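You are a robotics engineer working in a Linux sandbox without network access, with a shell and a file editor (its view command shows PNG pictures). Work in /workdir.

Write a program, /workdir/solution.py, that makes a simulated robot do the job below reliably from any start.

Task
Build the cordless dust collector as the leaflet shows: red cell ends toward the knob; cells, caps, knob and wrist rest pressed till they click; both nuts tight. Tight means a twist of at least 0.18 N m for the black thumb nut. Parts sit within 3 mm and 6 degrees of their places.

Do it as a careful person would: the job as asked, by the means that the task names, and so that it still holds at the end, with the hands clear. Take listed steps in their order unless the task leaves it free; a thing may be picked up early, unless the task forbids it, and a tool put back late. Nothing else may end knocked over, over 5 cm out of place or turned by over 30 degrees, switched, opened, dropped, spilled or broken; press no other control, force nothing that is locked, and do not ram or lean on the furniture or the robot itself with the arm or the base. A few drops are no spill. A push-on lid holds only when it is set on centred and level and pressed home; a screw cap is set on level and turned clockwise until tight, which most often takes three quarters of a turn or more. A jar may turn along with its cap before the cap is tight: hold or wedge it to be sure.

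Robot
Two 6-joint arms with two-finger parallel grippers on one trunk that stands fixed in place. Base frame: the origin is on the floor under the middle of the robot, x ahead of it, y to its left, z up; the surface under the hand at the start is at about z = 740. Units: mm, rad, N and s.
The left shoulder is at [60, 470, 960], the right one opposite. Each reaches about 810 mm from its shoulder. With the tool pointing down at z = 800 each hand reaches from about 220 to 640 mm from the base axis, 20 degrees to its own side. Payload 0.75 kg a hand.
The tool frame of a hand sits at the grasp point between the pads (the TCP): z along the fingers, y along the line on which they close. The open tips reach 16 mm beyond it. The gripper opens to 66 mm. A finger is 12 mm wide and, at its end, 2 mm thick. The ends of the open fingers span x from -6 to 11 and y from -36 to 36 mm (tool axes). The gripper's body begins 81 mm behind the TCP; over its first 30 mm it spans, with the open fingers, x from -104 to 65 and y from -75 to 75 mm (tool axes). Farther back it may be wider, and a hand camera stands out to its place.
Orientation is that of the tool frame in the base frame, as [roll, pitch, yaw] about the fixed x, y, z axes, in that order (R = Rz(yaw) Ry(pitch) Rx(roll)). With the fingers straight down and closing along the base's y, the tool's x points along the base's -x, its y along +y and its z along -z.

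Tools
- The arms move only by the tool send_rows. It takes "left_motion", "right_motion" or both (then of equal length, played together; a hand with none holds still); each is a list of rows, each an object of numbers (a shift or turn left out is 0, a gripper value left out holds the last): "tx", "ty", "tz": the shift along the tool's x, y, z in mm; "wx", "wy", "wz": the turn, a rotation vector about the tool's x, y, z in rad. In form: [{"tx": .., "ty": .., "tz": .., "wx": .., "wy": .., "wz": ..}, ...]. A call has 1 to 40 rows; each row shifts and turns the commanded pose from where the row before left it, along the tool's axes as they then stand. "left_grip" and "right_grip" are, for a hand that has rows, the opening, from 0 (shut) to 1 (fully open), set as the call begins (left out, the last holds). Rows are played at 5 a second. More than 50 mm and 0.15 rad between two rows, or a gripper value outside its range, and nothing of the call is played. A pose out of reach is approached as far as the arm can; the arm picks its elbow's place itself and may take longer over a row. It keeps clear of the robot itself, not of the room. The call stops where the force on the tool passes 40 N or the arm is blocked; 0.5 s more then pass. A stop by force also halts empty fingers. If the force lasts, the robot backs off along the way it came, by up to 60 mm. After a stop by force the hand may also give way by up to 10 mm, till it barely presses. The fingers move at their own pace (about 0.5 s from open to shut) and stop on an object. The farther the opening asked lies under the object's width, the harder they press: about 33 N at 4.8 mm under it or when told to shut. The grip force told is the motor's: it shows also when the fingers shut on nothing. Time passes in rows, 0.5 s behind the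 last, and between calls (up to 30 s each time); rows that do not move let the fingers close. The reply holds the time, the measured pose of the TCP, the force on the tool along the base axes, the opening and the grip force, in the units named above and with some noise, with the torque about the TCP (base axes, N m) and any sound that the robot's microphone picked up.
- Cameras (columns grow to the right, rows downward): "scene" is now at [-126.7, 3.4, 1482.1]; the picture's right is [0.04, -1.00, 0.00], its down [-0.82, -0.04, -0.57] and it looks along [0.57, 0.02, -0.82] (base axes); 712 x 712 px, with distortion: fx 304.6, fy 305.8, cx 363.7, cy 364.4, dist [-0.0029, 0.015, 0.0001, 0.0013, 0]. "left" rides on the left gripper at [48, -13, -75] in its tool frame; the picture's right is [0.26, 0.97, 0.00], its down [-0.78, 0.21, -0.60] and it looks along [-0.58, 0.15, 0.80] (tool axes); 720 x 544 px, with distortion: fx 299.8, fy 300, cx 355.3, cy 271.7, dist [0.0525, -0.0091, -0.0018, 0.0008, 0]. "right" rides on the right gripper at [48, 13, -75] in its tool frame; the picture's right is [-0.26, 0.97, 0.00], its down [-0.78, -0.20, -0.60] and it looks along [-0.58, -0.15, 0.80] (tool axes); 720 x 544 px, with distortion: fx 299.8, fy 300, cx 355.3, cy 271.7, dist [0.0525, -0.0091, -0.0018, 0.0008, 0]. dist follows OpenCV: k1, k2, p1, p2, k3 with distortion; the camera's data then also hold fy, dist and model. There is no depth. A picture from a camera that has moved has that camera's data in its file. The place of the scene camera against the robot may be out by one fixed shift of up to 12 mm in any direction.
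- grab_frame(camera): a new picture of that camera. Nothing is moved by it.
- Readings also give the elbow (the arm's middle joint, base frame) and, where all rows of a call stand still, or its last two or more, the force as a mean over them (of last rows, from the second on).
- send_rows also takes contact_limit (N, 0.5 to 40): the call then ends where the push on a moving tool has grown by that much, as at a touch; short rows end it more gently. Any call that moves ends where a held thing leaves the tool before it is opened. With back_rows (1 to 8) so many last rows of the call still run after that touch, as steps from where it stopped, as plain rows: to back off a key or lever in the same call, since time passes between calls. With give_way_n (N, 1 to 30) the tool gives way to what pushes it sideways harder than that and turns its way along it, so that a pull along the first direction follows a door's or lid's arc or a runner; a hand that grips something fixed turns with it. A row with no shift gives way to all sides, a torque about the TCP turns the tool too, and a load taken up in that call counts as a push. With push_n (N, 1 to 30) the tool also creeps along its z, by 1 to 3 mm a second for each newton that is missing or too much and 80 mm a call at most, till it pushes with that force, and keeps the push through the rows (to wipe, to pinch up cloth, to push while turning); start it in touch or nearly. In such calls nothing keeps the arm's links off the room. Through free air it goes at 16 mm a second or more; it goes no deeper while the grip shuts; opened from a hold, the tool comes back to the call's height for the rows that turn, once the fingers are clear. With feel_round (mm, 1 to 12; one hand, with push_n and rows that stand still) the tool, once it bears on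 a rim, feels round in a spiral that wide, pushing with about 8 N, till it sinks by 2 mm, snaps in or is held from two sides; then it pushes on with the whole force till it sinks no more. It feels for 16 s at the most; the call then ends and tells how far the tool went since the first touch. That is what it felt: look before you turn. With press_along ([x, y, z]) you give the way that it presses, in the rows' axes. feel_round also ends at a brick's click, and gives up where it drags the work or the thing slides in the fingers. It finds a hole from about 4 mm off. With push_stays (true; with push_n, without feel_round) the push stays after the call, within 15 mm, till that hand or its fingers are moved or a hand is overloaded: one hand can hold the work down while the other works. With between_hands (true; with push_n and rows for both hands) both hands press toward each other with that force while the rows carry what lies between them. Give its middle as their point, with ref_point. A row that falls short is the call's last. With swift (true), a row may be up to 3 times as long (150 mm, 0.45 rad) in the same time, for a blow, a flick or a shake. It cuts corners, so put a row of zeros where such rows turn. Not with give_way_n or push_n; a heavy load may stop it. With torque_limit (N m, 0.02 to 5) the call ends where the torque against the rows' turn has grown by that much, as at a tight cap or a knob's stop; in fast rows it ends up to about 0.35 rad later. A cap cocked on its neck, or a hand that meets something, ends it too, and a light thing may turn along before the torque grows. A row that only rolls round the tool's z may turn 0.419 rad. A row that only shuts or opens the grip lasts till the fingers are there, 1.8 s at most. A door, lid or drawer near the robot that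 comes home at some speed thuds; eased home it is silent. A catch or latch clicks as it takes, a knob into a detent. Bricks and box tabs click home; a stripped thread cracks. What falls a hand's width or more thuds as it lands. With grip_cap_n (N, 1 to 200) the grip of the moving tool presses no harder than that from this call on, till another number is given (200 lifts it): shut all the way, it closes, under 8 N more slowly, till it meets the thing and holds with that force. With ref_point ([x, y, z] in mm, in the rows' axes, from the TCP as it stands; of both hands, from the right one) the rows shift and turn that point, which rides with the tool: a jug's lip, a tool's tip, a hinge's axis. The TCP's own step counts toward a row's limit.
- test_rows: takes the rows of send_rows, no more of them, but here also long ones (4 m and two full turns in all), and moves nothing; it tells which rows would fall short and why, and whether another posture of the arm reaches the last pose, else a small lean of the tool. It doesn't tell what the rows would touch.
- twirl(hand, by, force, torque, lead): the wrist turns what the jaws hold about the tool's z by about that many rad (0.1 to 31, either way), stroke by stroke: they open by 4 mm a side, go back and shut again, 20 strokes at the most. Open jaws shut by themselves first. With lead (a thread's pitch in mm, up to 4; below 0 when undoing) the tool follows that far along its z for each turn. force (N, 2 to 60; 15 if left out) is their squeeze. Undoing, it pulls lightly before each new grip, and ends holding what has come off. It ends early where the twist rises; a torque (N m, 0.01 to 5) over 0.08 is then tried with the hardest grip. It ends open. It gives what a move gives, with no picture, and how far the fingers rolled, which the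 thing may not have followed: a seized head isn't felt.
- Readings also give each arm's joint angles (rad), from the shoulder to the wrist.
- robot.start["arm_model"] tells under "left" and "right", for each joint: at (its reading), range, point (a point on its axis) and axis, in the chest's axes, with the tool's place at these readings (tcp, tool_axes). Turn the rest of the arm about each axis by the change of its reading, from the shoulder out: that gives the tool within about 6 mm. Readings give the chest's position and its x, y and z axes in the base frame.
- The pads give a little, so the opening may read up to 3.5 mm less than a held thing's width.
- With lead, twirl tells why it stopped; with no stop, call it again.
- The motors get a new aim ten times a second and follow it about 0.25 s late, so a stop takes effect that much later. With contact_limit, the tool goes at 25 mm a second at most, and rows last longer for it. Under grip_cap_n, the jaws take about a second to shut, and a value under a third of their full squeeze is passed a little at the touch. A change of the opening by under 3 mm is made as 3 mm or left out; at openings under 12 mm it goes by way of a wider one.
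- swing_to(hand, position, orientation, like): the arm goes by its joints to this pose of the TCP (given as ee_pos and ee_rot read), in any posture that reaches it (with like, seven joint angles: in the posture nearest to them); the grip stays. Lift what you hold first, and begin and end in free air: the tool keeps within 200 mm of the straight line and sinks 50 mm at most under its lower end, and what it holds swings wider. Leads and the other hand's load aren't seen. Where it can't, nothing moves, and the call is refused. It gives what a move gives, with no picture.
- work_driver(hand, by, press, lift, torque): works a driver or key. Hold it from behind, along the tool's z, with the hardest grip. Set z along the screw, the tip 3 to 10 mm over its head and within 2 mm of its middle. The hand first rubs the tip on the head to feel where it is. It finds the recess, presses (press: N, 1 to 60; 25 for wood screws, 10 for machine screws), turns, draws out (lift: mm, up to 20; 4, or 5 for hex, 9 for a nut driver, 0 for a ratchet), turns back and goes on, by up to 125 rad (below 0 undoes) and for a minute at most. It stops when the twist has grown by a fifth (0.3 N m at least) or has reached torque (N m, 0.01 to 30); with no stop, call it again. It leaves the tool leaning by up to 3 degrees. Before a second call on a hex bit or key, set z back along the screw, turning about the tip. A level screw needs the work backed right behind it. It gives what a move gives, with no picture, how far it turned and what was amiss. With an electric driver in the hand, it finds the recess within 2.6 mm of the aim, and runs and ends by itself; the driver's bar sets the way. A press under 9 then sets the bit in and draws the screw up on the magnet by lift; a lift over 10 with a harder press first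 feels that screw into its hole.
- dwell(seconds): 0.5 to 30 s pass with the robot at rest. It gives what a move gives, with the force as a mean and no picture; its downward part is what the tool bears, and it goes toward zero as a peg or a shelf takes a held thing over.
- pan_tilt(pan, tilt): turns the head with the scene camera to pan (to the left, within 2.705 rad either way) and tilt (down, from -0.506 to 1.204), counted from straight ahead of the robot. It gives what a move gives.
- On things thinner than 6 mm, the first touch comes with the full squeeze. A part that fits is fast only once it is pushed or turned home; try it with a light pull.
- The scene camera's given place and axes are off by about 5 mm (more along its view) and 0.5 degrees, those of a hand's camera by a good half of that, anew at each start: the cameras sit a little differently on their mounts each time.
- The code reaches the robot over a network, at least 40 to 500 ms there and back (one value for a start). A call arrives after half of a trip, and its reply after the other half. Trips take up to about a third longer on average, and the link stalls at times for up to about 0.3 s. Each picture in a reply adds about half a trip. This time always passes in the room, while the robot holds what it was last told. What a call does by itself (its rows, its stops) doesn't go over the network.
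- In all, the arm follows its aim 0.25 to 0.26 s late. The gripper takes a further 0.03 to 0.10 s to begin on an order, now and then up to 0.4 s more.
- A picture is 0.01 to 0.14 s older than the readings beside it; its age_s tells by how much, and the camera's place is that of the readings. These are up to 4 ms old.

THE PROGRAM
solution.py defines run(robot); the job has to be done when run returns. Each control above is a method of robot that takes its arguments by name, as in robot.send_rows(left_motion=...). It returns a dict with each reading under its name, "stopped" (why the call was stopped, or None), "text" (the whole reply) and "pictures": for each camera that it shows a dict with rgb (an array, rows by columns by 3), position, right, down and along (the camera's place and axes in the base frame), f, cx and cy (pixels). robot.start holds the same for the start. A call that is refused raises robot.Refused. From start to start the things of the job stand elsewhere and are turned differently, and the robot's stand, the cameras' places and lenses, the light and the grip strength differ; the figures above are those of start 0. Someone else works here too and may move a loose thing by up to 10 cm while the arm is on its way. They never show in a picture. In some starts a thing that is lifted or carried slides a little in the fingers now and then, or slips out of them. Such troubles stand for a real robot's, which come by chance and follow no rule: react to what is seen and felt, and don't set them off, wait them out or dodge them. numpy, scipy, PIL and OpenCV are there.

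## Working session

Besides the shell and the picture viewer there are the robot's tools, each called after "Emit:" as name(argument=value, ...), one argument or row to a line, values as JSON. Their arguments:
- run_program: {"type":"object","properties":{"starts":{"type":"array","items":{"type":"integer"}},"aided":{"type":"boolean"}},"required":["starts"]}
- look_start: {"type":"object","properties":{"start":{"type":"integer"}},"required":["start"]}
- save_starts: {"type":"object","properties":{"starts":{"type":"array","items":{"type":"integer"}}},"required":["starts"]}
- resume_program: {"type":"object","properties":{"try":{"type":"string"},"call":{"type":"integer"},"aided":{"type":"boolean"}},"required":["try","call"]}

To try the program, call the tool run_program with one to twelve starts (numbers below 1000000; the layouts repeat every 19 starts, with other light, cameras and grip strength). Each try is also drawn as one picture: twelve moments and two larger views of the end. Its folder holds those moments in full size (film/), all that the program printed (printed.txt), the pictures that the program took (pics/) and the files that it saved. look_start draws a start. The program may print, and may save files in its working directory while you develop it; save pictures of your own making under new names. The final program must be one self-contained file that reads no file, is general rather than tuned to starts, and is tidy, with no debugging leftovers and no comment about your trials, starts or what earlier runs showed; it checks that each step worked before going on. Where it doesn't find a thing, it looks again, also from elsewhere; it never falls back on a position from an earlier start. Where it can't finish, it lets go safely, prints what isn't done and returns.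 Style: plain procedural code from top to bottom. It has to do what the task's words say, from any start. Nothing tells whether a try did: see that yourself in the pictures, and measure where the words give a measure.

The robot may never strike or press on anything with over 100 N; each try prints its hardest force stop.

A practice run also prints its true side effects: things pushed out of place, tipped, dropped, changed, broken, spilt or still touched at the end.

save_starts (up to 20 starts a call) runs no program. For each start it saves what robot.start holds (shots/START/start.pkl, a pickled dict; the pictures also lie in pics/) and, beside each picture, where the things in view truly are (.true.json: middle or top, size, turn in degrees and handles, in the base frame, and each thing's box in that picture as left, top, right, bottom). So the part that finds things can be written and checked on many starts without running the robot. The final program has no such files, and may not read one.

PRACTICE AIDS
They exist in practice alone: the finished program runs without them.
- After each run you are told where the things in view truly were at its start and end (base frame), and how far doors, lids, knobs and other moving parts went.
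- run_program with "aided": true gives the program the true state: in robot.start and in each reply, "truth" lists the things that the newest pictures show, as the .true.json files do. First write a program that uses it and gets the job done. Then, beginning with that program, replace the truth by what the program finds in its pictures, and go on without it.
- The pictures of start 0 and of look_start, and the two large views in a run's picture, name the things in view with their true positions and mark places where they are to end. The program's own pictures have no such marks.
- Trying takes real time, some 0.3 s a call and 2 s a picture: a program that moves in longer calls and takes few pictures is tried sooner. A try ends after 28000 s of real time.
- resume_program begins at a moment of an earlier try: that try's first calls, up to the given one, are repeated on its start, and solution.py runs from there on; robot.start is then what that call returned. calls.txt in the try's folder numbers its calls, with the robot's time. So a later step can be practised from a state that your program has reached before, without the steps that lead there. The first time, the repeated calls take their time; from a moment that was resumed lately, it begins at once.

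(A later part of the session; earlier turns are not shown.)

```bash
cd /workdir; cat src/e_*.py src/f_*.py src/g_*.py
```

```text
# ---------------------------------------------------------------- finding things roughly, in a picture laid flat on the table

CELL = 2.0
WOOD = np.array([214, 190, 150])
MAP_X, MAP_Y = np.meshgrid(np.arange(190, 840, CELL), np.arange(-640, 680, CELL), indexing='ij')

room = {}

# Red over green and green over blue, in percent of the brightness, and how widely these spread.
HUES = {'orange': (40, 32, 14), 'green': (-35, 26, 20), 'red': (62, -1, 26), 'mint': (-17, 6, 10), 'pink': (13, -3, 7),
        'blue': (-26, -28, 24), 'wood': (11, 19.5, 9), 'plain': (1, 2, 13)}

# Per kind: the height it is seen at, the turn after which it repeats (0: round), the least score, and its patches as
# (look, weight, x, y, half length, half width, breadth if only a rim).
PATTERNS = {
    'base': (20, 2 * PI, 0.5, [('white', 0.8, 0, -10, 138, 14, 0), ('white', 0.4, 0, 0, 142, 87, 8), ('white', -0.7, 0, 0, 165, 110, 10)]
             + [('white', -0.25, x, y, 22, 22, 8) for x, y in SHAFTS]
             + [('white', -0.1, MIDDLE + k * 115.9, CELL_ROW, 5, 20, 0) for k in (-1, 1)]),
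    'housing': (43, PI, 0.35, [('mint', 1, 0, 0, 124, 60, 0), ('mint', -0.7, 0, 0, 150, 92, 16)]),
    'rest': (44, PI, 0.3, [('pink', 1, 0, 0, 116, 24, 0), ('pink', -1, 0, 0, 140, 50, 14)]),
    'tray': (9, PI, 0.25, [('warm', -1, 0, 0, 166, 133, 8), ('warm', 1, 0, 0, 177, 144, 8)]),
    'filter': (22, PI, 0.12, [('blue', 1, 0, 0, 103, 39, 7), ('blue', 0.2, 0, 0, 20, 6, 0), ('blue', -0.7, 0, 0, 120, 56, 10),
                              ('blue', -0.5, 0, 0, 88, 24, 8)]),
    'grille': (14, PI, 0.35, [(name, 0.25, 0, y, 100, 17, 0) for y in (-20, 20) for name in ('slots', 'dark')]
               + [('slots', -0.3, 0, 0, 124, 56, 16), ('dark', -0.3, 0, 0, 134, 54, 10)]),
    'rotor': (6, 0, 0.4, [('dark', 0.4, 0, 0, 14, 14, 0), ('dark', 0.6, 0, 0, 26, 26, 10), ('dark', -1, 0, 0, 46, 46, 8)]),
    'cell': (13, 2 * PI, 0.4, [('green', 1, -5, 0, 25, 6, 0), ('red', 0.6, 28, 0, 4, 6, 0), ('green', -1, 0, 0, 42, 22, 8)]),
    'cap': (11, 0, 0.25, [('orange', 1, 0, 0, 6, 6, 0), ('orange', -1, 0, 0, 20, 20, 6)]),
    'knob': (14, 0, 0.25, [('mint', 1, 0, 0, 8, 8, 0), ('mint', -1, 0, 0, 26, 26, 7)]),
    'nut': (9, 0, 0.4, [('dark', 1, 0, 0, 11, 11, 0), ('dark', -1, 0, 0, 26, 26, 6)])}


def balanced(view):
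    """A view with its colours evened out, so that the table top looks the same in any light."""
    spots = pixels(view, np.dstack([MAP_X, MAP_Y, 0 * MAP_X + TABLE]))[::6, ::6]
    colours = sample(view['smooth'], spots)[(sample(view['mask'], spots, outside=9) == 0) & room['bare'][::6, ::6]]
    colours = colours[colours.mean(1) > 100]
    if len(colours) < 30:
        return view
    order = np.argsort((colours[:, 0] - colours[:, 2]) / colours.mean(1))
    wood = np.median(colours[order[int(0.6 * len(order)):int(0.9 * len(order))]], 0)
    return dict(view, smooth=view['smooth'] * (WOOD / wood).astype(np.float32))


def looks_like(view, name):
    """How much each pixel has a certain look, from 0 to 1."""
    rgb = view['smooth']
    light = rgb.mean(2) / WOOD.mean()
    if name in HUES:
        u, v, spread = HUES[name]
        scale = 100 / (rgb.mean(2) + 10)
        miss = np.hypot(scale * (rgb[..., 0] - rgb[..., 1]) - u, scale * (rgb[..., 1] - rgb[..., 2]) - v)
        return np.clip(1.6 - miss / spread, 0, 1) * np.clip((light - (0.72 if name == 'wood' else 0.3)) / 0.13, 0, 1)
    if name == 'warm':
        return np.clip((rgb[..., 0] - rgb[..., 2]) / (rgb.mean(2) + 10) / 0.1 - 1.8, 0, 1) + 0.5 * looks_like(view, 'mint')
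    if name == 'white':
        return np.clip((rgb[..., 2] / WOOD.mean() - 0.8) / 0.2, 0, 1) * looks_like(view, 'plain')
    if name == 'dark':
        return np.clip((0.9 - light) / 0.25, 0, 1) * np.clip(2 - np.ptp(rgb, axis=2) / 28, 0, 1)
    raw = view['rgb'].mean(2)
    grain = cv2.blur(abs(raw - cv2.blur(raw, (3, 3))) / (raw + 20), (3, 3))
    return np.clip(grain / 0.03 - 0.3, 0, 1) * np.clip((1 - cv2.blur(light, (3, 3))) / 0.15, 0, 1) * looks_like(view, 'plain')


def laid_flat(view, name, height):
    spots = pixels(view, np.dstack([MAP_X, MAP_Y, 0 * MAP_X + TABLE + height]))
    return sample((looks_like(view, name) * (view['mask'] == 0)).astype(np.float32), spots, outside=0)


def patch(x, y, half_x, half_y, rim, yaw, reach):
    """A patch of a pattern as a filter that averages over it; round where there is no yaw."""
    a, b = np.meshgrid(*[np.arange(-reach, reach + 1) * CELL] * 2, indexing='ij')
    if yaw is None:
        depth = half_x - np.hypot(a, b)
    else:
        c, s = np.cos(yaw), np.sin(yaw)
        depth = np.minimum(half_x - abs(c * a + s * b - x), half_y - abs(c * b - s * a - y))
    cover = np.clip(depth / CELL + 0.5, 0, 1) * (np.clip((rim - depth) / CELL + 0.5, 0, 1) if rim else 1)
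    return cover / cover.sum()


def cells_of(points):
    """Row and column in the map under each point."""
    spots = np.round((np.asarray(points)[..., :2] - [MAP_X[0, 0], MAP_Y[0, 0]]) / CELL).astype(np.int32)
    return spots[..., 0].clip(0, MAP_X.shape[0] - 1), spots[..., 1].clip(0, MAP_X.shape[1] - 1)


def paint(chart, points, value):
    return cv2.fillConvexPoly(chart, cv2.convexHull(np.stack(cells_of(points)[::-1], -1)), float(value))


def disc(radius):
    return cv2.getStructuringElement(cv2.MORPH_ELLIPSE, (2 * round(radius / CELL) + 1,) * 2)


def distance_from(area):
    return cv2.distanceTransform((~area).astype(np.uint8), cv2.DIST_L2, 5).clip(0, 1000) * CELL


def corners_of(thing):
    return apply(thing['pose'], np.vstack([piece['points'] for piece in SHAPES[thing['kind']]]))


def covered(thing, margin, eye=None):
    """The part of the map that a thing stands on, and that it hides from an eye."""
    corners = corners_of(thing)
    if eye is not None:
        corners = np.vstack([corners, eye + (corners - eye) * (TABLE - eye[2]) / (corners[:, 2:] - eye[2])])
    return distance_from(paint(np.zeros(MAP_X.shape, np.uint8), corners, 1) > 0) <= margin


def spot(view, kind, taken, count=1):
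    """The likeliest places of a kind of thing, outside the taken part of the map: (score, x, y, yaw) each."""
    height, period, least, patches = PATTERNS[kind]
    maps = {name: laid_flat(view, name, height) for name in {p[0] for p in patches}}
    reach = int(max(np.hypot(abs(p[2]) + p[4], abs(p[3]) + p[5]) for p in patches) / CELL) + 1
    best, best_yaw = np.full(MAP_X.shape, -9.0), np.zeros(MAP_X.shape)
    for yaw in np.arange(0, period, np.radians(4)) if period else [None]:
        score = sum(cv2.filter2D(flat, -1, sum(p[1] * patch(*p[2:], yaw, reach) for p in patches if p[0] == name),
                                 borderType=cv2.BORDER_CONSTANT) for name, flat in maps.items())
        best_yaw[score > best] = yaw or 0
        best = np.maximum(best, score)
    best[taken] = -9
    found = []
    while len(found) < count and best.max() > least:
        i = np.unravel_index(best.argmax(), best.shape)
        found.append((best[i], MAP_X[i], MAP_Y[i], best_yaw[i]))
        best[covered(dict(kind=kind, pose=at(MAP_X[i], MAP_Y[i]) @ rz(best_yaw[i])), reach / 2)] = -9
    return found


# ---------------------------------------------------------------- getting about, and calibrating the arms

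CLEAR = TABLE + 150


def stance(x, y, z, heading, lean=0.0):
    """The tool pointing down, leaning toward its heading, with the camera on the side that faces away from it."""
    return at(x, y, z) @ rz(heading) @ ry(PI - lean)


def bearing(hand, point):
    return np.arctan2(point[1] - SHOULDER[hand][1], point[0] - SHOULDER[hand][0])


def raised(hand, pose, height):
    """Joint readings with the tool at least that high, drawn in toward the shoulder as far as needed."""
    pose, away = at(z=max(0, height - pose[2, 3])) @ pose, bearing(hand, pose[:3, 3])
    for draw in range(0, 200, 4):
        q = readings_for(hand, at(-draw * np.cos(away), -draw * np.sin(away)) @ pose, False)
        if q is not None and q[2] > LOWEST[2] + 0.1:
            return q
    raise Trouble('a pose is out of reach')


def between(start, end):
    count = int(np.max(abs(end - start) / [0.06, 0.06, 0.08, 0.1, 0.1, 0.13])) + 1
    return [start + (end - start) * i / count for i in range(1, count + 1)]


def rise(robot, hand, height=CLEAR, **options):
    """Go straight up to a height, and make sure of the commanded pose there."""
    arm, pose = arms[hand], tool(hand)
    if pose[2, 3] < height - 12:
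        follow(robot, hand, [raised(hand, pose, z) for z in np.linspace(pose[2, 3], height, int((height - pose[2, 3]) / 25) + 2)[1:]],
               **options)
    if not arm['synced']:
        swing(robot, hand, arm['q'])


def travel(robot, hand, goal, height=CLEAR, **options):
    """Go up, over and down to a pose, with the other arm out of the way."""
    arm = arms[hand]
    end = readings_for(hand, goal)
    if end is None:
        raise Trouble('a pose is out of reach')
    for other in HANDS:
        if other != hand and not arms[other]['parked']:
            park(robot, other)
    rise(robot, hand, height)
    arm['parked'] = False
    top = raised(hand, goal, height)
    path = []
    for q in between(arm['q'], top):
        pose = tool(hand, q)
        path.append(raised(hand, pose, height) if pose[2, 3] < height - 10 else q)
    drop = height - goal[2, 3]
    if drop > 0:
        path += [raised(hand, goal, z) for z in np.linspace(height, goal[2, 3], int(drop / 25) + 2)[1:-1]] + [end]
    reply = follow(robot, hand, path, **options)
    if reply['stopped'] and not arm.get('holding'):
        raise Trouble(f'the {hand} arm was stopped: {reply["stopped"]}')


def park(robot, hand):
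    """Fold an arm to its own side, out of the scene camera's view of the table."""
    arm = arms[hand]
    rise(robot, hand)
    rest = np.array([-0.45, -0.25, 1.85, 0, 1.54, np.clip(arm['q'][5], -1.6, 1.6)])
    follow(robot, hand, between(arm['q'], rest))
    arm['parked'] = True


def gaze(hand, point, height, roll, least_lean=0.0):
    """A pose of the tool, that high above a point, from which its camera sees the point well."""
    away = bearing(hand, point)
    for lean in np.arange(least_lean, 1.2, 0.05):
        pose = stance(*point, away, lean) @ rz(SIDE[hand] * roll) @ at(x=-15, z=-height / np.cos(lean))
        q = readings_for(hand, pose)
        if q is not None and q[2] > 0.55:
            return pose
    return None


def calibrate(base, sightings):
    """Fit each arm's joint offsets, shoulder and camera mount, and the base's place, to what the cameras saw of the base."""
    doubt = np.r_[8, 8, 0.1, [0.025, 0.008, 0.012, 0.05, 0.035, 0.045, 4, 4, 2.5, 0.6, 0.4, 1.5, 0.007, 0.007, 0.007] * 2]
    first, start = {hand: arms[hand]['mount'] for hand in HANDS}, base['pose']

    def errors(scaled):
        v = scaled * doubt
        base['pose'] = at(v[0], v[1]) @ start @ rz(v[2])
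        for hand, own in zip(HANDS, v[3:].reshape(2, -1)):
            arms[hand].update(offset=own[:6], shift=own[6:9], mount=at(*own[9:12]) @ first[hand] @ pose_of(np.r_[0, 0, 0, own[12:]]))
        misses = [vector_of(inv(tool(hand, q)) @ base['pose'] @ inv(arms[hand]['mount'] @ seen)) for hand, q, seen in sightings]
        return np.r_[np.ravel(misses / np.repeat([0.4, 0.002], 3)), scaled]

    return errors(least_squares(errors, np.zeros(len(doubt)), loss='soft_l1', f_scale=2.5).x)[:-len(doubt)].reshape(-1, 6)


def learn_arms(robot, base):
    """Look at the base from several sides with each hand, and calibrate."""
    sightings = []
    for hand in HANDS:
        seen = 0
        for roll, height, lean, aside in ((0, 190, 0, 0), (-2.3, 150, 0.5, 40), (-1.1, 135, 0, -40), (1.1, 150, 0.45, -40),
                                          (2.4, 135, 0, 40), (0.5, 170, 0.3, 0), (-0.5, 170, 0.1, 0), (-1.7, 170, 0.2, 0)):
            pose = gaze(hand, apply(base['pose'], [aside, 0, 0]), height, roll, lean)
            if pose is None or seen == 5:
                continue
            travel(robot, hand, pose)
            view = look(robot, hand)
            turns = np.arange(-0.15, 0.151, 0.015)
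            rough = scan(view, base, [view['camera'] @ pose_of([0, 0, 0, a, b, c]) @ inv(view['camera']) @ base['pose']
                                      for c in (-0.08, -0.04, 0, 0.04, 0.08) for a in turns for b in turns], 2)
            found = fit(view, base, rough, [15, 15, 15, 0.1, 0.1, 0.1], (16, 10, 6, 4, 3, 2))
            if found['share'] > 0.7 and found['count'] > 70:
                sightings.append((hand, view['q'], inv(view['camera']) @ found['pose']))
                seen += 1
        if seen < 3:
            raise Trouble(f'the {hand} camera could not make out the base')
    return calibrate(base, sightings)


def wake(robot):
    for hand in HANDS:
        arms[hand] = dict(offset=np.zeros(6), shift=np.zeros(3), trim=np.zeros(6), mount=MOUNT[hand], synced=False,
                          parked=False, holding=None, clicked=False)
    note(robot.start)
    things.clear()
    shares = {}
    for hand in HANDS:
        arms[hand]['mount'], shares[hand] = find_mount(view_of(robot.start['pictures'][hand], hand), hand)
    for hand in HANDS:
        park(robot, hand)
        if shares[hand] < 0.85:
            mount, share = find_mount(look(robot, hand), hand)
            arms[hand]['mount'] = mount if share > shares[hand] else arms[hand]['mount']


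# ---------------------------------------------------------------- keeping track of the scene

COUNTS = {'base': 1, 'tray': 2, 'housing': 1, 'rest': 1, 'filter': 1, 'grille': 1, 'rotor': 3, 'cell': 3, 'cap': 3, 'knob': 1, 'nut': 2}
ROUND = ('rotor', 'cap', 'knob', 'nut')

# How far a thing's middle stays from whatever else has been found.
ELBOW_ROOM = {'tray': 105, 'grille': 28, 'rotor': 14}
REACHES = [np.hypot(MAP_X - x, MAP_Y - y) for x, y, _ in SHOULDER.values()]

# Height of a thing's origin when it lies on the bare table, and when it lies in a tray.
LYING = {'tray': (0, 0), 'base': (PLATE, PLATE), 'cell': (8.8, 16), 'filter': (0, 12), 'grille': (0, 12)}


def every(kind):
    return [thing for thing in things if thing['kind'] == kind]


def loose(kind):
    return [thing for thing in every(kind) if 'seat' not in thing]


def free_seats(kind):
    return [seat for seat in SEATS[kind] if not any(apart(seat, thing['seat']) < 10 for thing in every(kind) if 'seat' in thing)]


def lying(kind, x, y, yaw):
    in_tray = any(np.all(abs(apply(inv(tray['pose']), [x, y, 0])[:2]) < [165, 132]) for tray in every('tray'))
    return at(x, y, TABLE + LYING.get(kind, (0, 4))[in_tray]) @ rz(yaw)


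def scene_view(robot):
    for hand in HANDS:
        if not arms[hand]['parked']:
            park(robot, hand)
    view = look(robot, 'scene')
    return balanced(dict(view, camera=room['shift'] @ view['camera']))


def find_all(view, kinds):
    """Look for the loose things of some kinds; one that is still where it was keeps its more exact pose."""
    taken = np.zeros(MAP_X.shape, bool)
    for kind in COUNTS:
        if kind in kinds:
            old = loose(kind)
            things[:] = [thing for thing in things if thing['kind'] != kind or 'seat' in thing]
            strange = room['strange'] & (kind in ROUND + ('cell', 'grille'))
            barred = (distance_from(taken | strange) <= ELBOW_ROOM.get(kind, 5)) | (np.minimum(*REACHES) > 770 - 1.2 * ELBOW_ROOM.get(kind, 0))
            for _, x, y, yaw in spot(view, kind, barred, COUNTS[kind] - len(every(kind))):
                pose = lying(kind, x, y, yaw)
                same = [thing for thing in old if thing.get('seen') and apart(thing['pose'], pose) < 12]
                things.append(same[0] if same else dict(kind=kind, pose=pose))
        for thing in every(kind) if kind != 'tray' else []:
            taken |= covered(thing, 3, view['camera'][:3, 3])
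        if kind == 'filter':
            chart_table(view)


def chart_table(view):
    """Note where the table is bare, and where something else than the job's things stands or the table ends."""
    wood = cv2.medianBlur(laid_flat(view, 'wood', 0), 5) > 0.5
    ours = np.any([covered(thing, 10, view['camera'][:3, 3]) for thing in things], axis=0)
    room['strange'] = distance_from(distance_from(wood | ours) > 45) <= 45
    room['edge'] = MAP_X[(wood.mean(1) > 0.5).argmax(), 0]
    room['strange'] |= MAP_X < room['edge']
    room['bare'] = wood & ~ours


def relief(skip=()):
    """The height of what stands on each cell of the map; strange things are taken to rise steeply from their foot."""
    behind = room['strange'] & (MAP_X > room['edge'] + 200)
    heights = (TABLE + np.minimum(2.5 * distance_from(~behind), 220)).astype(np.float32)
    pieces = [apply(thing['pose'], piece['points']) for thing in things if not any(thing is t for t in skip)
              for piece in SHAPES[thing['kind']]]
    drawn = np.zeros_like(heights)
    for corners in sorted(pieces, key=lambda corners: corners[:, 2].max()):
        paint(drawn, corners, corners[:, 2].max())
    return np.maximum(heights, drawn)


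def put_base(pose):
    every('base')[0]['pose'] = pose
    for thing in things:
        if 'seat' in thing:
            thing['pose'] = pose @ thing['seat']


def upright(pose, z):
    return at(*pose[:2, 3], z) @ rz(yaw_of(pose))


def examine(view, thing, reach):
    """Fit a loose thing that lies within some reach of where it was thought; tells how well it was seen."""
    kind, prior = thing['kind'], thing['pose']
    steps = np.linspace(-reach, reach, 2 * int(reach / 1.5) + 1)
    turns = {'rotor': np.arange(-3, 4) * 0.128, 'cell': np.arange(-3, 4) * reach / 200}.get(
        kind, [0] if kind in ROUND else np.arange(-2, 3) * reach / 600)
    rough = scan(view, thing, [at(x, y) @ prior @ rz(turn) for turn in turns for x in steps for y in steps], 1.5)
    doubt = [4, 4, 3, 0.001, 0.12, 0.1] if kind == 'cell' else [4, 4, 1.5, 0.005, 0.005, 0.1]
    return fit(view, thing, rough, doubt, (8, 5, 3, 2) if kind in ROUND else (12, 8, 5, 3, 2))


def notice(view, thing, reach):
    """Update a loose thing from a hand camera's view, if it shows there."""
    found = examine(view, thing, reach)
    seen = found['share'] > 0.6 and found['count'] >= 12
    if seen:
        thing.update(pose=found['pose'], seen=True)
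    return seen


def notice_base(view, reach=0):
    """Update the base from a hand camera's view, if it shows there."""
    base = every('base')[0]
    prior = upright(base['pose'], TABLE + PLATE)
    if reach:
        steps = np.linspace(-reach, reach, 15)
        prior = scan(view, base, [at(x, y) @ prior @ rz(turn) for turn in steps / 120 for x in steps for y in steps], 2)
    put_base(prior)
    found = fit(view, base, prior, [3, 3, 1, 0.003, 0.003, 0.02], (12, 8, 5, 3, 2))
    seen = found['share'] > 0.65 and found['count'] >= 40
    if seen:
        put_base(found['pose'])
    return seen


def get_ready(robot):
    """Find the base, calibrate on it, and then find everything else."""
    room.update(shift=np.eye(4), bare=MAP_X > 0, strange=MAP_X < 0)
    wake(robot)
    view = scene_view(robot)
    find_all(view, ['base'])
    if not every('base'):
        raise Trouble('the base was not found')
    base = every('base')[0]
    rough = base['pose']
    learn_arms(robot, base)
    room['shift'] = at(*(base['pose'] - rough)[:2, 3])
    find_all(dict(view, camera=room['shift'] @ view['camera']), list(COUNTS)[1:])
```

```bash
cd /workdir; cat src/h_*.py src/i_*.py src/j_*.py
```

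```text
# ---------------------------------------------------------------- choosing grips, stopping places and the base's place

# Per kind: the width between the pads, the fingertips' height over the part's origin and how far they reach down
# beside it, the grip's sideways place, and the height over its seat at which the part first meets what takes it.
GRIPS = {'base': (26, 0, 23, 0, 0), 'rotor': (26, 9.5, 8.5, 0, 25), 'cap': (17.6, 2.5, 11.5, 0, 6.3), 'cell': (17.7, -4.5, 13.5, 0, 8),
         'knob': (23.8, 3, 17, 0, 10), 'rest': (56, 22, 24, 0, 20), 'housing': (3.8, 49, 23, 40.4, 86),
         'filter': (5.7, 12.5, 11.5, 0, 27), 'grille': (5.6, 4, 13, 0, 14), 'nut': (25.8, 3.5, 10.5, 0, 12)}
LEANS = np.radians([0, 8, -8, 15, -15, 21, -21, 27, -27, 32, 37, 42])
PAD = at(3.3, 0, 13.3)
TRAIL = 120.0

SEATS = {'rotor': [at(*spot, 12) for spot in SHAFTS], 'cap': [at(*spot, 31) for spot in SHAFTS],
         'cell': [at(*spot, 12.5) for spot in BAYS], 'knob': [at(*SPINDLE, 1)], 'rest': [at(MIDDLE, CELL_ROW, 0)],
         'housing': [at(MIDDLE, MOTOR_ROW, 0)], 'filter': [at(MIDDLE, MOTOR_ROW, 45.5)],
         'grille': [at(MIDDLE, MOTOR_ROW, 72)], 'nut': [at(*spot, 73.5) for spot in STUDS]}
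STOPS = dict.fromkeys(('rotor', 'cap', 'knob'), [at(x, y) for x, y in ((100, -5), (16, -8), (-52, -8), (-112, -2))])
STOPS.update(cell=[at(x, -14, 8.8) for x in (100, 16, -52)],
             nut=[at(126, 5), at(MIDDLE - 60, MOTOR_ROW, 73.6), at(MIDDLE + 60, MOTOR_ROW, 73.6)])


def span(kind):
    """How wide the fingers open for a part."""
    return min(FULL_OPENING, max(20, GRIPS[kind][0] + 11))


def underside(opening):
    """Points all over what faces down on the gripper."""
    tip, root = np.array(FINGER_TIP), np.array([(-26, 6, -50), (20, 5, -32), (20, 24, -32), (-24, 24, -40)])
    steps = np.linspace(0, 1, 6)
    finger = [(1 - t) * (tip[i - 1] * s + tip[i] * (1 - s)) + t * (root[i - 1] * s + root[i] * (1 - s))
              for i in range(4) for s in steps[1:] for t in np.linspace(0, 1, 12)]
    body = [(x, y, z) for low, high, half, z in ((-30, 35, 75, -78), (35, 65, 36, -70), (-104, -30, 36, -81))
            for x in np.linspace(low, high, (high - low) // 5 + 1) for y in np.linspace(-half, half, half * 2 // 5 + 1)]
    return np.vstack([finger_points(finger, opening, side) for side in (-1, 1)] + [body])


def grips_on(kind):
    """The ways to hold a part: a cost and the tool's pose in the part's axes each."""
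    _, height, _, aside, _ = GRIPS[kind]
    for lean in LEANS:
        for along in (0, -35, 35) if kind == 'rest' else [0]:
            for across in {aside, -aside}:
                for heading in (0, PI) if kind == 'cell' else [0]:
                    tip = height + 4 * np.cos(lean) + 4.85 * abs(np.sin(lean))
                    yield (lean / 0.35) ** 2 + abs(along) / 35, stance(along, across, tip, heading, lean) @ inv(PAD)


def turns_of(kind):
    """The turns about the upright that make no difference to a part."""
    return np.arange(24) * PI / 12 if kind in ROUND + ('base',) else [0] if kind == 'cell' else [0, PI]


def obstacles(thing):
    heights = relief([thing])
    return dict(points=underside(span(thing['kind'])), near=cv2.dilate(heights, disc(2)), wide=cv2.dilate(heights, disc(8)))


def strain(hand, pose, lift):
    """How awkward it is for an arm to come down on a pose from above."""
    cost = 0.0
    for height in (0, lift):
        q = readings_for(hand, at(z=height) @ pose)
        if q is None or q[2] < 0.45 or abs(q[5]) > 2.85:
            return np.inf
        cost = max(cost, (max(0, 0.85 - q[2]) / 0.25) ** 2 + (q[5] / 4) ** 2)
    return cost


def best_pose(hand, kind, place, grip, lift, around, shun=()):
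    """The cheapest pose of the tool that has this grip on a part at some place, and its cost."""
    best = (np.inf, None)
    for turn in turns_of(kind):
        pose = place @ rz(turn) @ grip
        cost = strain(hand, pose, lift) + 5 * sum(abs(pose[:3, 1] @ other[:3, 1]) > 0.85 for other in shun)
        if cost < best[0]:
            points = apply(pose, around['points'])
            cells = cells_of(points)
            cost += 20 * np.any(around['near'][cells] > points[:, 2]) + min(4, np.sum(around['wide'][cells] > points[:, 2]) / 4)
        best = (cost, pose) if cost < best[0] else best
    return best


def way_to_move(thing, start, end, around, lift):
    """The cheapest way to take a part from one place to another in one grip."""
    kind, best = thing['kind'], dict(cost=np.inf)
    for hand in HANDS:
        if max(apart(place, at(*SHOULDER[hand])) for place in (start, end)) < 790:
            for cost, grip in grips_on(kind):
                if cost < best['cost']:
                    put, down = best_pose(hand, kind, end, grip, lift + 10, around)
                    if cost + put < best['cost']:
                        take, up = best_pose(hand, kind, start, grip, 40, around, thing.get('shun', ()))
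                        if cost + put + take < best['cost']:
                            best = dict(cost=cost + put + take, thing=thing, hand=hand, grip=grip, up=up, down=down, end=end)
    return best


def stops_for(thing):
    """Free places on the base where a small part can be set down to be gripped anew."""
    places = [every('base')[0]['pose'] @ stop for stop in STOPS.get(thing['kind'], ())]
    return [place for place in places if all(apart(place, other['pose']) > 62 for other in loose(thing['kind']))]


def next_move(kind):
    """The move toward the hardest free seat of a kind: straight there, or to a stop on the way."""
    base, mouth, options = every('base')[0]['pose'], GRIPS[kind][4], []
    parts = [(thing, obstacles(thing)) for thing in loose(kind)]
    for seat in free_seats(kind):
        ways = [dict(way_to_move(thing, thing['pose'], base @ seat, around, mouth), seat=seat) for thing, around in parts]
        for thing, around in parts:
            extra = 2.5 + 3 * thing.get('stops', 0)
            for place in stops_for(thing):
                least = min(way['cost'] for way in ways)
                first = way_to_move(thing, thing['pose'], place, around, 10) if least > extra else dict(cost=np.inf)
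                if first['cost'] + extra < least:
                    second = way_to_move(thing, place, base @ seat, around, mouth)
                    ways.append(dict(first, seat=None, cost=first['cost'] + second['cost'] + extra))
        options.append(min(ways, key=lambda way: way['cost']))
    return max(options, key=lambda way: way['cost'])


def level(pose):
    """A pose's place and direction on the table, as complex numbers."""
    return complex(*pose[:2, 3]), np.exp(1j * yaw_of(pose))


def reach_cost(hand, kind, spots, directions):
    """A quick guess at how hard it is to hold a part at these places and directions."""
    leans = np.radians(np.arange(-26, 43, 4))[:, None]
    way = (spots - complex(*SHOULDER[hand][:2])) / directions
    way = abs(way) if kind in ROUND + ('base',) else abs(way.real) + 1j * (abs(way.imag) - GRIPS[kind][3])
    stretch = np.maximum(0, abs(way - 200 * np.sin(leans)) - (545 if kind == 'housing' else 562))
    return ((leans / 0.35) ** 2 + (stretch / 14) ** 2).min(0)


def seats_cost(kinds, middles, directions):
    """How hard the free seats of some kinds are to serve, with the base at each of these places."""
    cost = np.zeros(len(middles))
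    for kind in kinds:
        for seat in free_seats(kind):
            by_hand = []
            for hand in HANDS:
                take = min([reach_cost(hand, kind, *level(thing['pose']))[0] for thing in loose(kind)], default=0)
                put = reach_cost(hand, kind, middles + directions * level(seat)[0], directions)
                by_hand.append(np.minimum(np.maximum(put, take), put + 2.5 if kind in STOPS else np.inf))
            cost += np.minimum(*by_hand) ** 1.5 / 2
    return cost


def best_drag(kinds, later):
    """How to drag the base over free table to bring seats into reach: the gain, the motor to hold, its shift, the turn.

    The base trails and turns behind the point that is pulled.
    """
    base = every('base')[0]
    taken = np.any([covered(thing, 0) for thing in things if thing is not base and 'seat' not in thing]
                   + [room['strange'] & (MAP_X > room['edge'] + 200)], 0)
    space = distance_from(taken) - distance_from(~taken)
    rim = np.r_[np.add.outer(np.linspace(-145, 145, 20), [-90j, 90j]).ravel(), np.add.outer(np.linspace(-90j, 90j, 13), [-145, 145]).ravel()]
    middle, direction = level(base['pose'])
    motor, x, y = np.mgrid[0:3, -150:61:10, -150:151:10].reshape(3, -1)
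    shift, lever = x + 1j * y, np.array([complex(*spot) for spot in SHAFTS])[motor]
    held, turn, free = middle + direction * lever, np.zeros(len(motor)), np.ones(len(motor), bool)
    for share in np.linspace(0, 1, 7):
        if share:
            turn += (np.conj(directions * lever) * shift).imag / 6 / (TRAIL ** 2 + abs(lever) ** 2)
        directions = direction * np.exp(1j * turn)
        middles = held + share * shift - directions * lever
        outline_then = middles[:, None] + directions[:, None] * rim
        gap, brink = space[cells_of(np.dstack([outline_then.real, outline_then.imag]))].min(1), outline_then.real.min(1)
        if not share:
            least_gap, least_brink = min(12, gap[0] - 2), min(room['edge'] + 8, brink[0] - 2)
        free &= (gap >= least_gap) & (brink >= least_brink)
    effort = np.min([np.maximum(*[reach_cost(hand, 'base', spots, 1) for spots in (held, held + shift)]) for hand in HANDS], 0)
    afterwards = seats_cost(later, middles, directions)
    cost = seats_cost(kinds, middles, directions) + np.minimum(afterwards, afterwards[free].min() + 4)
    total = np.where(free, cost + abs(shift) / 100 + effort, np.inf)
    i = total.argmin()
    return cost[abs(shift).argmin()] - total[i], motor[i], shift[i], turn[i]
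# ---------------------------------------------------------------- taking, carrying and seating parts

CLICKING = ('cap', 'cell', 'knob', 'rest')
HOVER = 45.0


def grasp(robot, hand, kind, pose):
    """From above, go down beside a part and shut the fingers on it."""
    arm = arms[hand]
    width, _, depth = GRIPS[kind][:3]
    above = at(z=depth + 4) @ pose
    glide(robot, hand, above, 15, opening=span(kind))
    settle(robot, hand, above, 1.5, 3)
    trim = arm['trim']
    glide(robot, hand, pose, 6)
    if height_over(hand, pose) < 5:
        settle(robot, hand, pose, 0.9, 2)
    if height_over(hand, pose) > 2.5:
        arm['trim'] = trim
        raise Trouble(f'the fingers did not get down beside the {kind}')
    fingers(robot, hand, 0)
    if not width - 4 < arm['opening'] < width + 2:
        raise Trouble(f'the fingers did not shut on the {kind}')


def let_go(robot, hand, kind):
    fingers(robot, hand)
    fingers(robot, hand, span(kind))
    arms[hand]['holding'] = None
    rise(robot, hand, tool(hand)[2, 3] + HOVER)


def see_held(view, hand):
    """Update how a part sits in the fingers; tells whether it is there."""
    arm = arms[hand]
    thing = arm['holding']
    found = fit(view, thing, tool(hand) @ arm['hold'], [1, 1, 0.6, 0.015, 0.015, 0.04], (8, 5, 3, 2))
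    thing['pose'] = found['pose']
    arm['hold'] = inv(tool(hand)) @ found['pose']
    return found['share'] > 0.5


def take(robot, way):
    """Go to a loose part, look at it, and lift it; tells whether the planned grip still suited."""
    hand, thing = way['hand'], way['thing']
    arm, kind = arms[hand], thing['kind']
    travel(robot, hand, at(z=HOVER) @ way['up'], opening=FULL_OPENING)
    view = look(robot, hand)
    if not notice(view, thing, 18):
        raise Trouble(f'the {kind} is not where it was')
    for other in things:
        if other['kind'] in SEATS and not other.get('seen') and apart(other['pose'], thing['pose']) < 100:
            notice(view, other, 12)
    _, pose = best_pose(hand, kind, thing['pose'], way['grip'], 40, obstacles(thing), thing.get('shun', ()))
    if pose is None or norm(vector_of(inv(way['up']) @ pose)[3:]) > 0.6:
        return False
    grasp(robot, hand, kind, pose)
    aside = (inv(tool(hand)) @ pose)[1, 3]
    arm.update(holding=thing, hold=at(y=-aside) @ inv(tool(hand)) @ thing['pose'])
    glide(robot, hand, at(z=25) @ tool(hand), 8)
    if not see_held(look(robot, hand), hand):
        raise Trouble(f'the {kind} is not in the fingers')
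    return True


def carry(robot, hand, goal):
    """Bring a held part to a pose of the tool, high enough to pass over the studs."""
    arm = arms[hand]
    hanging = tool(hand)[2, 3] - corners_of(arm['holding'])[:, 2].min()
    travel(robot, hand, goal, max(CLEAR, TABLE + PLATE + 102 + hanging))


def aim_at(robot, hand, seat):
    """Look at the held part and the base; gives the tool's pose that puts the part on a seat."""
    arm, view = arms[hand], look(robot, hand)
    kind = arm['holding']['kind']
    if not see_held(view, hand):
        raise Trouble(f'the {kind} is not in the fingers')
    if not notice_base(view) and not notice_base(view, 20):
        raise Trouble('the base is not where it was')
    place = every('base')[0]['pose'] @ seat
    turn = yaw_of(inv(place) @ tool(hand) @ arm['hold'])
    return place @ rz(turn if kind in ROUND else PI * np.round(turn / PI)) @ inv(arm['hold'])


def enter(robot, hand, seat, mouth):
    """Start the held part into what takes it; gives the tool's pose with the part seated."""
    for attempt in range(8):
        goal = aim_at(robot, hand, seat)
        glide(robot, hand, at(z=mouth + 3) @ goal, 5)
        if attempt == 0:
            goal = aim_at(robot, hand, seat)
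        settle(robot, hand, at(z=mouth + 2.5) @ goal, 0.6, 3)
        glide(robot, hand, at(z=mouth - 2) @ goal, 2.5, free=False)
        push(robot, hand, at(z=mouth - 2) @ goal, 6)
        if height_over(hand, goal) > mouth - 2.5:
            down = tool(hand)[2, :3] * -1
            play(robot, hand, [arms[hand]['aim']] * 3, push_n=8, feel_round=3, press_along=down.tolist())
            goal = aim_at(robot, hand, seat)
        if height_over(hand, goal) < mouth - 2.5:
            return goal
        glide(robot, hand, at(z=mouth + 8) @ goal, 5)
        rise(robot, hand, 0)
    raise Trouble(f'the {arms[hand]["holding"]["kind"]} does not go in')


def lower(robot, hand, goal):
    """Go down in stages, so as not to press hard where the part sticks."""
    before = np.inf
    while 1 < height_over(hand, goal) < before - 2:
        before = height_over(hand, goal)
        glide(robot, hand, at(z=max(before - 12, 0)) @ goal, 4, free=False)


def press(robot, hand, goal):
    """Push harder and harder until there is a click; tells whether there was one."""
    for force in (10, 18, 26, 32):
        if not arms[hand]['clicked']:
            push(robot, hand, goal, force)
    return arms[hand]['clicked']


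def put(robot, way):
    """Carry the held part to its seat or its stop, and leave it there."""
    hand, thing, seat = way['hand'], way['thing'], way['seat']
    kind, base = thing['kind'], every('base')[0]
    if seat is None:
        stop = inv(base['pose']) @ way['end']
        carry(robot, hand, at(z=25) @ way['down'])
        goal = aim_at(robot, hand, stop)
        glide(robot, hand, at(z=6) @ goal, 8)
        settle(robot, hand, at(z=5) @ goal, 1.5, 2)
        glide(robot, hand, at(z=-1.5) @ goal, 2.5, free=False)
        thing.update(pose=upright(tool(hand) @ arms[hand]['hold'], way['end'][2, 3]), stops=thing.get('stops', 0) + 1, shun=[])
        let_go(robot, hand, kind)
        return
    mouth = GRIPS[kind][4]
    carry(robot, hand, at(z=mouth + 14) @ way['down'])
    arms[hand]['clicked'] = False
    goal = enter(robot, hand, seat, mouth)
    lower(robot, hand, goal)
    place = tool(hand) @ arms[hand]['hold']
    if kind in CLICKING:
        print('  CLICK', press(robot, hand, goal))
    else:
        push(robot, hand, goal, 4)
    thing['seat'] = seat @ rz(yaw_of(inv(base['pose'] @ seat) @ place) if kind in ROUND else 0)
    put_base(base['pose'])
    let_go(robot, hand, kind)
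    view = look(robot, hand)
    notice_base(view)
    found = fit(view, thing, thing['pose'], [2, 2, 3, 0.03, 0.03, 0.05])
    print('  seated', found['share'], found['count'], _d(thing['pose'], found['pose']))


def drag_base(robot, motor, shift, turn):
    """Hold a motor, or the hub of the rotor on it, and draw the base over the table."""
    base = every('base')[0]
    hub = at(*SHAFTS[motor], 2 if free_seats('rotor') else 21.5)
    start, around = base['pose'] @ hub, obstacles(dict(kind='base'))
    move = at(shift.real, shift.imag) @ start @ rz(turn) @ inv(start)
    ways = []
    for hand in HANDS:
        for cost, grip in grips_on('base'):
            take, pose = best_pose(hand, 'base', start, grip, 40, around)
            if pose is not None:
                ways.append((cost + take + strain(hand, move @ pose, 30), hand, pose))
    cost, hand, pose = min(ways, key=lambda way: way[0])
    travel(robot, hand, at(z=HOVER) @ pose, opening=FULL_OPENING)
    if not notice_base(look(robot, hand), 10):
        raise Trouble('the base is not where it was')
    pose = base['pose'] @ hub @ inv(start) @ pose
    grasp(robot, hand, 'base', pose)
    first, goal = tool(hand), at(z=0.5) @ move @ pose
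    glide(robot, hand, goal, 10, free=False)
    lag = (goal - tool(hand))[:2, 3].clip(-25, 25)
    glide(robot, hand, at(*lag) @ goal, 10, free=False)
    put_base(at(*(tool(hand) - first)[:2, 3]) @ base['pose'] @ hub @ rz(turn) @ inv(hub))
    let_go(robot, hand, 'base')
    if not notice_base(look(robot, hand), 25):
        raise Trouble('the base is not where it was')
# ---------------------------------------------------------------- the job

BELOW = ('rotor', 'cap', 'cell', 'knob', 'rest')
ABOVE = ('housing', 'filter', 'grille', 'nut')


def arrange(robot, kinds, later):
    for _ in range(3):
        gain, *drag = best_drag(kinds, later)
        if gain < 2:
            break
        drag_base(robot, *drag)


def recover(robot):
    for hand, arm in arms.items():
        if arm['holding'] is not None and arm['opening'] > 2:
            raise Trouble('still holding')
        if not arm['parked']:
            fingers(robot, hand, max(arm['opening'] + 8, 30))
            arm['holding'] = None
    find_all(scene_view(robot), [kind for kind in SEATS if free_seats(kind)])


def install(robot, kind):
    setbacks = 0
    while free_seats(kind):
        try:
            if not loose(kind):
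                raise Trouble(f'no {kind} was found')
            way = next_move(kind)
            if way['cost'] == np.inf:
                raise Trouble(f'the {kind} cannot be brought to its place')
            if take(robot, way):
                put(robot, way)
            else:
                setbacks += 1
        except Trouble as trouble:
            print('SETBACK', robot.n, trouble)
            setbacks += 1
            if setbacks > 3:
                raise
            recover(robot)
```

```bash
cd /workdir/dev; cat build.py log.py state.py trace.py x8.py see.py off.py t26.py p26.sh lay.py; python3 see.py 019 -1
```

```text
import glob,sys,base64,zlib
def core(): return '\n\n\n'.join(open(f).read().strip() for f in sorted(glob.glob('/workdir/src/?_*.py')))+'\n'
if __name__=='__main__':
    s=core()
    for f in sys.argv[1:]:
        if f.endswith('.pkl'): s+='\nSTATE='+repr(base64.b64encode(zlib.compress(open(f,'rb').read())))
        else: s+='\n'+open(f).read()
    open('/workdir/solution.py','w').write(s.rstrip()+'\n')
import pickle as _pk, time as _tm, copy as _cp
np.set_printoptions(suppress=True,linewidth=170,precision=2)
LOG=[];CALLS=[]
class Spy:
    def __init__(s,r): s.r=r;s.start=r.start;s.Refused=r.Refused;s.n=0;s.last=r.start;s.truth=r.start.get('truth')
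    def __getattr__(s,k):
        f=getattr(s.r,k)
        def g(**a):
            s.n+=1;r=f(**a)
            if r.get('truth'): s.truth=r['truth']
            if 'clock' in r: s.last=r
            CALLS.append(dict(n=s.n,name=k,args={a_:b for a_,b in a.items() if not a_.endswith('motion')},reply={a_:b for a_,b in r.items() if a_!='pictures'}))
            if r.get('stopped') and k!='send_rows': print('  STOP',s.n,k,r['stopped'])
            return r
        return g
_look=look
def look(robot,camera):
    v=_look(robot,camera)
    LOG.append(dict(n=robot.n,view={k:(cv2.imencode('.png',x)[1] if k in('rgb','mask') else x) for k,x in v.items() if k!='smooth'},arms=_cp.deepcopy(arms),things=_cp.deepcopy(things),truth=robot.truth,fits=[]))
    return v
_fit=fit
def fit(view,thing,pose,*a,**k):
    r=_fit(view,thing,pose,*a,**k)
    if LOG: LOG[-1]['fits'].append(dict(i=[j for j,t in enumerate(things) if t is thing],kind=thing['kind'],prior=pose,**r))
    return r
def dump(**k): _pk.dump(dict(log=LOG,calls=CALLS,plays=PLAYS,**k),open('log.pkl','wb'))
_play=play
PLAYS=[]
def play(robot,hand,aims,opening=None,**o):
    q0=arms[hand]['q'].copy();r=_play(robot,hand,aims,opening,**o)
    PLAYS.append(dict(n=robot.n,hand=hand,q0=q0,aims=[joints_for(hand,a) for a in aims],q=arms[hand]['q'].copy(),force=arms[hand]['force'],stopped=r['stopped'],trim=arms[hand]['trim'],clock=r['clock'],text=r['text']))
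    return r
import base64 as _b64, zlib as _zl
def checkpoint(robot,name):
    _pk.dump(dict(n=robot.n,arms=arms,things=things,room=room,extra=EXTRA),open(f'cp_{name}.pkl','wb'));print('CHECKPOINT',name,'call',robot.n,'clock',robot.last['clock'])
EXTRA={}
def resume(robot):
    d=_pk.loads(_zl.decompress(_b64.b64decode(STATE)));arms.update(d['arms']);things[:]=d['things'];room.update(d['room']);EXTRA.update(d['extra']);robot.n=d['n'];[a.setdefault('clicked',False) for a in arms.values()]
def err(hand,goal):
    t=tool(hand);return np.r_[t[:3,3]-goal[:3,3],np.degrees(Rotation.from_matrix(t[:3,:3]@goal[:3,:3].T).as_rotvec())]
def _f(a): return '['+' '.join(f'{x:.1f}' for x in np.ravel(a))+']'
def _d(a,b): return _f(vector_of(inv(a)@b)*[1,1,1,57.3,57.3,57.3])
GOAL={}
def _wrap(name,after,before=None):
    f=globals()[name]
    def g(*a,**k):
        c=before(*a,**k) if before else None
        r=f(*a,**k);after(r,c,*a,**k);return r
    globals()[name]=g
def _lastfit(): f=LOG[-1]['fits'][-1];return f"{f['share']:.2f}/{f['count']}"
def _nm(r,c,kind): print(f"PLAN {kind} cost {r['cost']:.1f}",*([r['hand'],'lean',round(np.degrees(np.arccos(-r['up'][2,2]))),_f(r['thing']['pose'][:2,3]),'->','stop' if r['seat'] is None else _f(r['seat'][:2,3])] if 'hand' in r else []))
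_wrap('next_move',_nm)
_wrap('best_drag',lambda r,c,*a:print('DRAG?',np.round(r[0],1),r[1],r[2],np.degrees(r[3]).round(1)))
_wrap('drag_base',lambda r,c,robot,m,sh,t:print(' dragged',_f((every('base')[0]['pose']@at(*SHAFTS[m])-c@at(*SHAFTS[m]))[:2,3]),np.degrees(wrap(yaw_of(every('base')[0]['pose'])-yaw_of(c))).round(1)),lambda *a:every('base')[0]['pose'])
_wrap('notice',lambda r,c,v,t,reach:reach>12 and (not r or LOG[-1]['fits'][-1]['share']<.75 or apart(c,t['pose'])>8) and print(' notice',t['kind'],r,_lastfit(),_f(t['pose'][:3,3]-c[:3,3])),lambda v,t,reach:t['pose'])
_wrap('grasp',lambda r,c,robot,h,k,p:(abs(err(h,p)[:3]).max()>1.5 or k not in ('rotor','cap')) and print(' grasp',robot.n,_f(err(h,p)),arms[h]['opening']))
def _big(a,b,t,r): v=abs(vector_of(inv(a)@b));return v[:3].max()>t or v[3:].max()>np.radians(r)
def _sh(r,c,v,h):
    if not r or LOG[-1]['fits'][-1]['share']<.65 or _big(c,arms[h]['hold'],2,2): print('  held',_lastfit(),_d(c,arms[h]['hold']))
_wrap('see_held',_sh,lambda v,h:arms[h]['hold'])
def _nb(r,c,v,reach=0):
    if not r or LOG[-1]['fits'][-1]['share']<.8 or _big(c,every('base')[0]['pose'],2,.7): print('  base',_lastfit(),_d(c,every('base')[0]['pose']))
_wrap('notice_base',_nb,lambda v,reach=0:every('base')[0]['pose'])
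def _aa(r,c,robot,h,seat): GOAL[h]=r;e=err(h,r);e[2]<4 and print('  at',_f(e))
_wrap('aim_at',_aa)
_wrap('push',lambda r,c,robot,h,g,f,**k:print(f'  push {f}',robot.n,_f(c),'->',_f(err(h,GOAL.get(h,g))[:3]),'F',_f(arms[h]['force'])),lambda robot,h,g,f,**k:err(h,GOAL.get(h,g))[:3])
_KEYS=('clock','left_','right_','left j','right j','chest','head')
def _pl(r,c,robot,h,*a,**k):
    t=[l for l in r['text'].split('\n') if l.strip() and not l.startswith(_KEYS)]
    if t: print('  TEXT',robot.n,' | '.join(t).replace('; the commanded pose is now the measured one','').replace('it sank and bears again, or is held from two sides','sank').replace('tool went since the first touch','').replace('stopped in row','row')[:330])
_wrap('play',_pl)
def run(robot):
    robot=Spy(robot)
    try:
        if 'STATE' in globals(): resume(robot)
        else: get_ready(robot);checkpoint(robot,'ready')
        for kinds,later in ((BELOW,ABOVE),(ABOVE,())):
            if all(len(free_seats(k))==len(SEATS[k]) for k in kinds): arrange(robot,kinds,later);checkpoint(robot,'arr'+kinds[0])
            for k in kinds:
                if free_seats(k) and k!='nut': install(robot,k);checkpoint(robot,k)
    except Trouble as e: print('TROUBLE',robot.n,e)
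    finally: dump()
from off import *
# see.py run idx[,idx] [crop half]
d=load(sys.argv[1]);ims=[];half=int(sys.argv[3]) if len(sys.argv)>3 else 0
for i in map(int,sys.argv[2].split(',')):
    l=d['log'][i];v=restore(l);sc=2 if 0<half<200 else 1;im=None;ctr=None
    for f in l['fits']:
        if f['i']:
            t=things[f['i'][0]];t['pose']=f['pose'];im=overlay(v,t,f['pose'],sc,im=im)
            if ctr is None: ctr=pixels(v,f['pose'][:3,3])
        print(i,'call',l['n'],f['kind'],round(f['share'],2),f['count'])
    if im is None: im=cv2.resize(v['rgb'],None,fx=sc,fy=sc)
    if half:
        c=np.clip(ctr if ctr is not None else [360,300],half,np.array(v['rgb'].shape[1::-1])-half).astype(int);im=im[(c[1]-half)*sc:(c[1]+half)*sc,(c[0]-half)*sc:(c[0]+half)*sc]
    ims.append(im)
h=max(i.shape[0] for i in ims)
cv2.imwrite('/workdir/v.png',np.hstack([np.pad(i,((0,h-i.shape[0]),(0,0),(0,0))) for i in ims])[...,::-1])
import sys,pickle,time,json,glob;sys.path.insert(0,'/workdir/dev')
import build
from mont import mont
exec(compile(build.core(),'core','exec'))
np.set_printoptions(suppress=True,linewidth=170,precision=2)
def newarms():
    for h in HANDS: arms[h]=dict(offset=np.zeros(6),shift=np.zeros(3),mount=MOUNT[h],trim=np.zeros(6))
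def overlay(view,thing,pose,sc=1,mask=True,im=None):
    e=outline(view,thing,pose,gap=3)
    if im is None:
        im=cv2.resize(view['rgb'],None,fx=sc,fy=sc,interpolation=cv2.INTER_CUBIC)
        if mask:
            c,_=cv2.findContours(cv2.resize(view['mask'],None,fx=sc,fy=sc),cv2.RETR_LIST,cv2.CHAIN_APPROX_NONE);cv2.drawContours(im,c,-1,(255,255,0),1)
    if len(e['spots']):
        o,c=find_edges(view,e,2)
        for u,k in zip(e['spots'],c&(abs(o)<1.2)): cv2.circle(im,tuple(np.round((u+.5)*sc-.5).astype(int)),1 if sc>1 else 0,(0,255,0) if k else (255,0,255),-1)
    return im
def load(run):
    d=pickle.load(open(glob.glob(f'/workdir/runs/{run}*/log.pkl')[0],'rb'));return d
def restore(l):
    v=dict(l['view']);v['rgb']=cv2.imdecode(v['rgb'],-1);v['mask']=cv2.imdecode(v['mask'],-1);v['smooth']=cv2.GaussianBlur(v['rgb'].astype(np.float32),(0,0),0.6)
    arms.clear();arms.update(pickle.loads(pickle.dumps(l['arms'])));things[:]=pickle.loads(pickle.dumps(l['things']));return v
from off import *
import lay
K={'B':'base','R':'rotor','H':'housing','F':'filter','G':'grille','c':'cap','C':'cell','N':'nut','W':'rest'}
def mock(s):
    newarms();things.clear();T=lay.things(s)
    for t in T:
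        k=K.get(lay.AB.get(t['name']))
        if k: things.append(dict(kind=k,pose=at(*t['centre'][:2],{'base':760,'cell':t['centre'][2]}.get(k,t['foot_top_z'][0]))@rz(np.radians(t['yaw']))))
    W=every('rest')[0]['pose'];H=every('housing')[0]['pose'];G=every('grille')[0]['pose']
    things.append(dict(kind='tray',pose=at(z=-4)@W@at(0,128)@rz(PI/2)));things.append(dict(kind='tray',pose=at(z=-4)@H@at(0,-112)@rz(PI/2)))
    things.append(dict(kind='knob',pose=W@at(108,160)))
    e=min((230,280,330),key=lambda e:abs(W[0,3]-82-e))
    room.update(edge=e-6,strange=(MAP_X<e)|(MAP_X>e+460)&(abs(MAP_Y)<200))
    room['bare']=~room['strange']&~np.any([covered(t,10) for t in things],0)
def lean(w): return round(np.degrees(np.arccos(-w['up'][2,2])))*(1 if w['up'][2,0]<=1e-6 else -1)
if __name__=='__main__':
  for s in map(int,sys.argv[1:]):
    mock(s);o=f"{s} yaw{np.degrees(yaw_of(every('base')[0]['pose'])):.0f}";t0=time.time()
    for group,later in ((['rotor','cap','cell','knob','rest'],['housing','filter','grille','nut']),(['housing','filter','grille','nut'],[])):
        for i in range(3):
            gain,m,sh,turn=best_drag(group,later)
            if gain<2: break
            h=every('base')[0]['pose']@at(*SHAFTS[m]);put_base(at(sh.real,sh.imag)@h@rz(turn)@inv(at(*SHAFTS[m])));o+=f' [m{m} {sh.real:.0f},{sh.imag:.0f} {np.degrees(turn):.0f}d g{gain:.0f}]'
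        for k in group:
            o+=' '+k[:3]
            while free_seats(k):
                w=next_move(k)
                if not np.isfinite(w['cost']): o+=' XXX';break
                o+=f" {w['hand'][0]}{lean(w)}"+(f"({w['cost']:.0f})" if w['cost']>4 else '')+('>' if w['seat'] is None else '')
                w['thing']['pose']=w['end']
                if w['seat'] is None: w['thing']['stops']=w['thing'].get('stops',0)+1
                else: w['thing']['seat']=w['seat']
    print(o,f'{time.time()-t0:.0f}s',flush=True)
cd /workdir/dev; (python3 t26.py 0 1 2 3 4 5 6 7 8 9 > /tmp/a.txt 2>&1 &  python3 t26.py 10 11 12 13 14 15 16 17 18 > /tmp/b.txt 2>&1; wait); cat /tmp/a.txt /tmp/b.txt
import json,glob,numpy as np
def things(s):
    out=[]
    for c in('scene','left','right'):
        for t in json.load(open(f'/workdir/shots/{s}/pics/000_{c}.true.json'))['things']:
            if not any(u['name']==t['name'] and u['centre']==t['centre'] for u in out): out.append(t)
    return out
AB={'collector base':'B','fan rotor':'R','fan housing':'H','pleated filter':'F','collector grille':'G','rotor cap':'c','battery cell':'C','black thumb nut':'N','wrist rest':'W','speed knob':'K'}
if __name__=='__main__':
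  for s in range(19):
    T=things(s);o=''
    for a in 'BHFGWRCcNK':
        for t in T:
            if AB.get(t['name'])==a:
                c=t['centre'];o+=f" {a}{c[0]:.0f},{c[1]:.0f}"+(f"@{t['yaw']:.0f}" if a in'BHFGWC' else '')+(f"t{t['tilt']}" if t['tilt']>4 else '')+('T' if t['foot_top_z'][0]<742 and a!='B' else '')
    print(s,o,[t['name'] for t in T if t['name'] not in AB])
-1 call 387 knob 0.96 27
-1 call 387 base 0.64 96
-1 call 387 base 0.64 96
```

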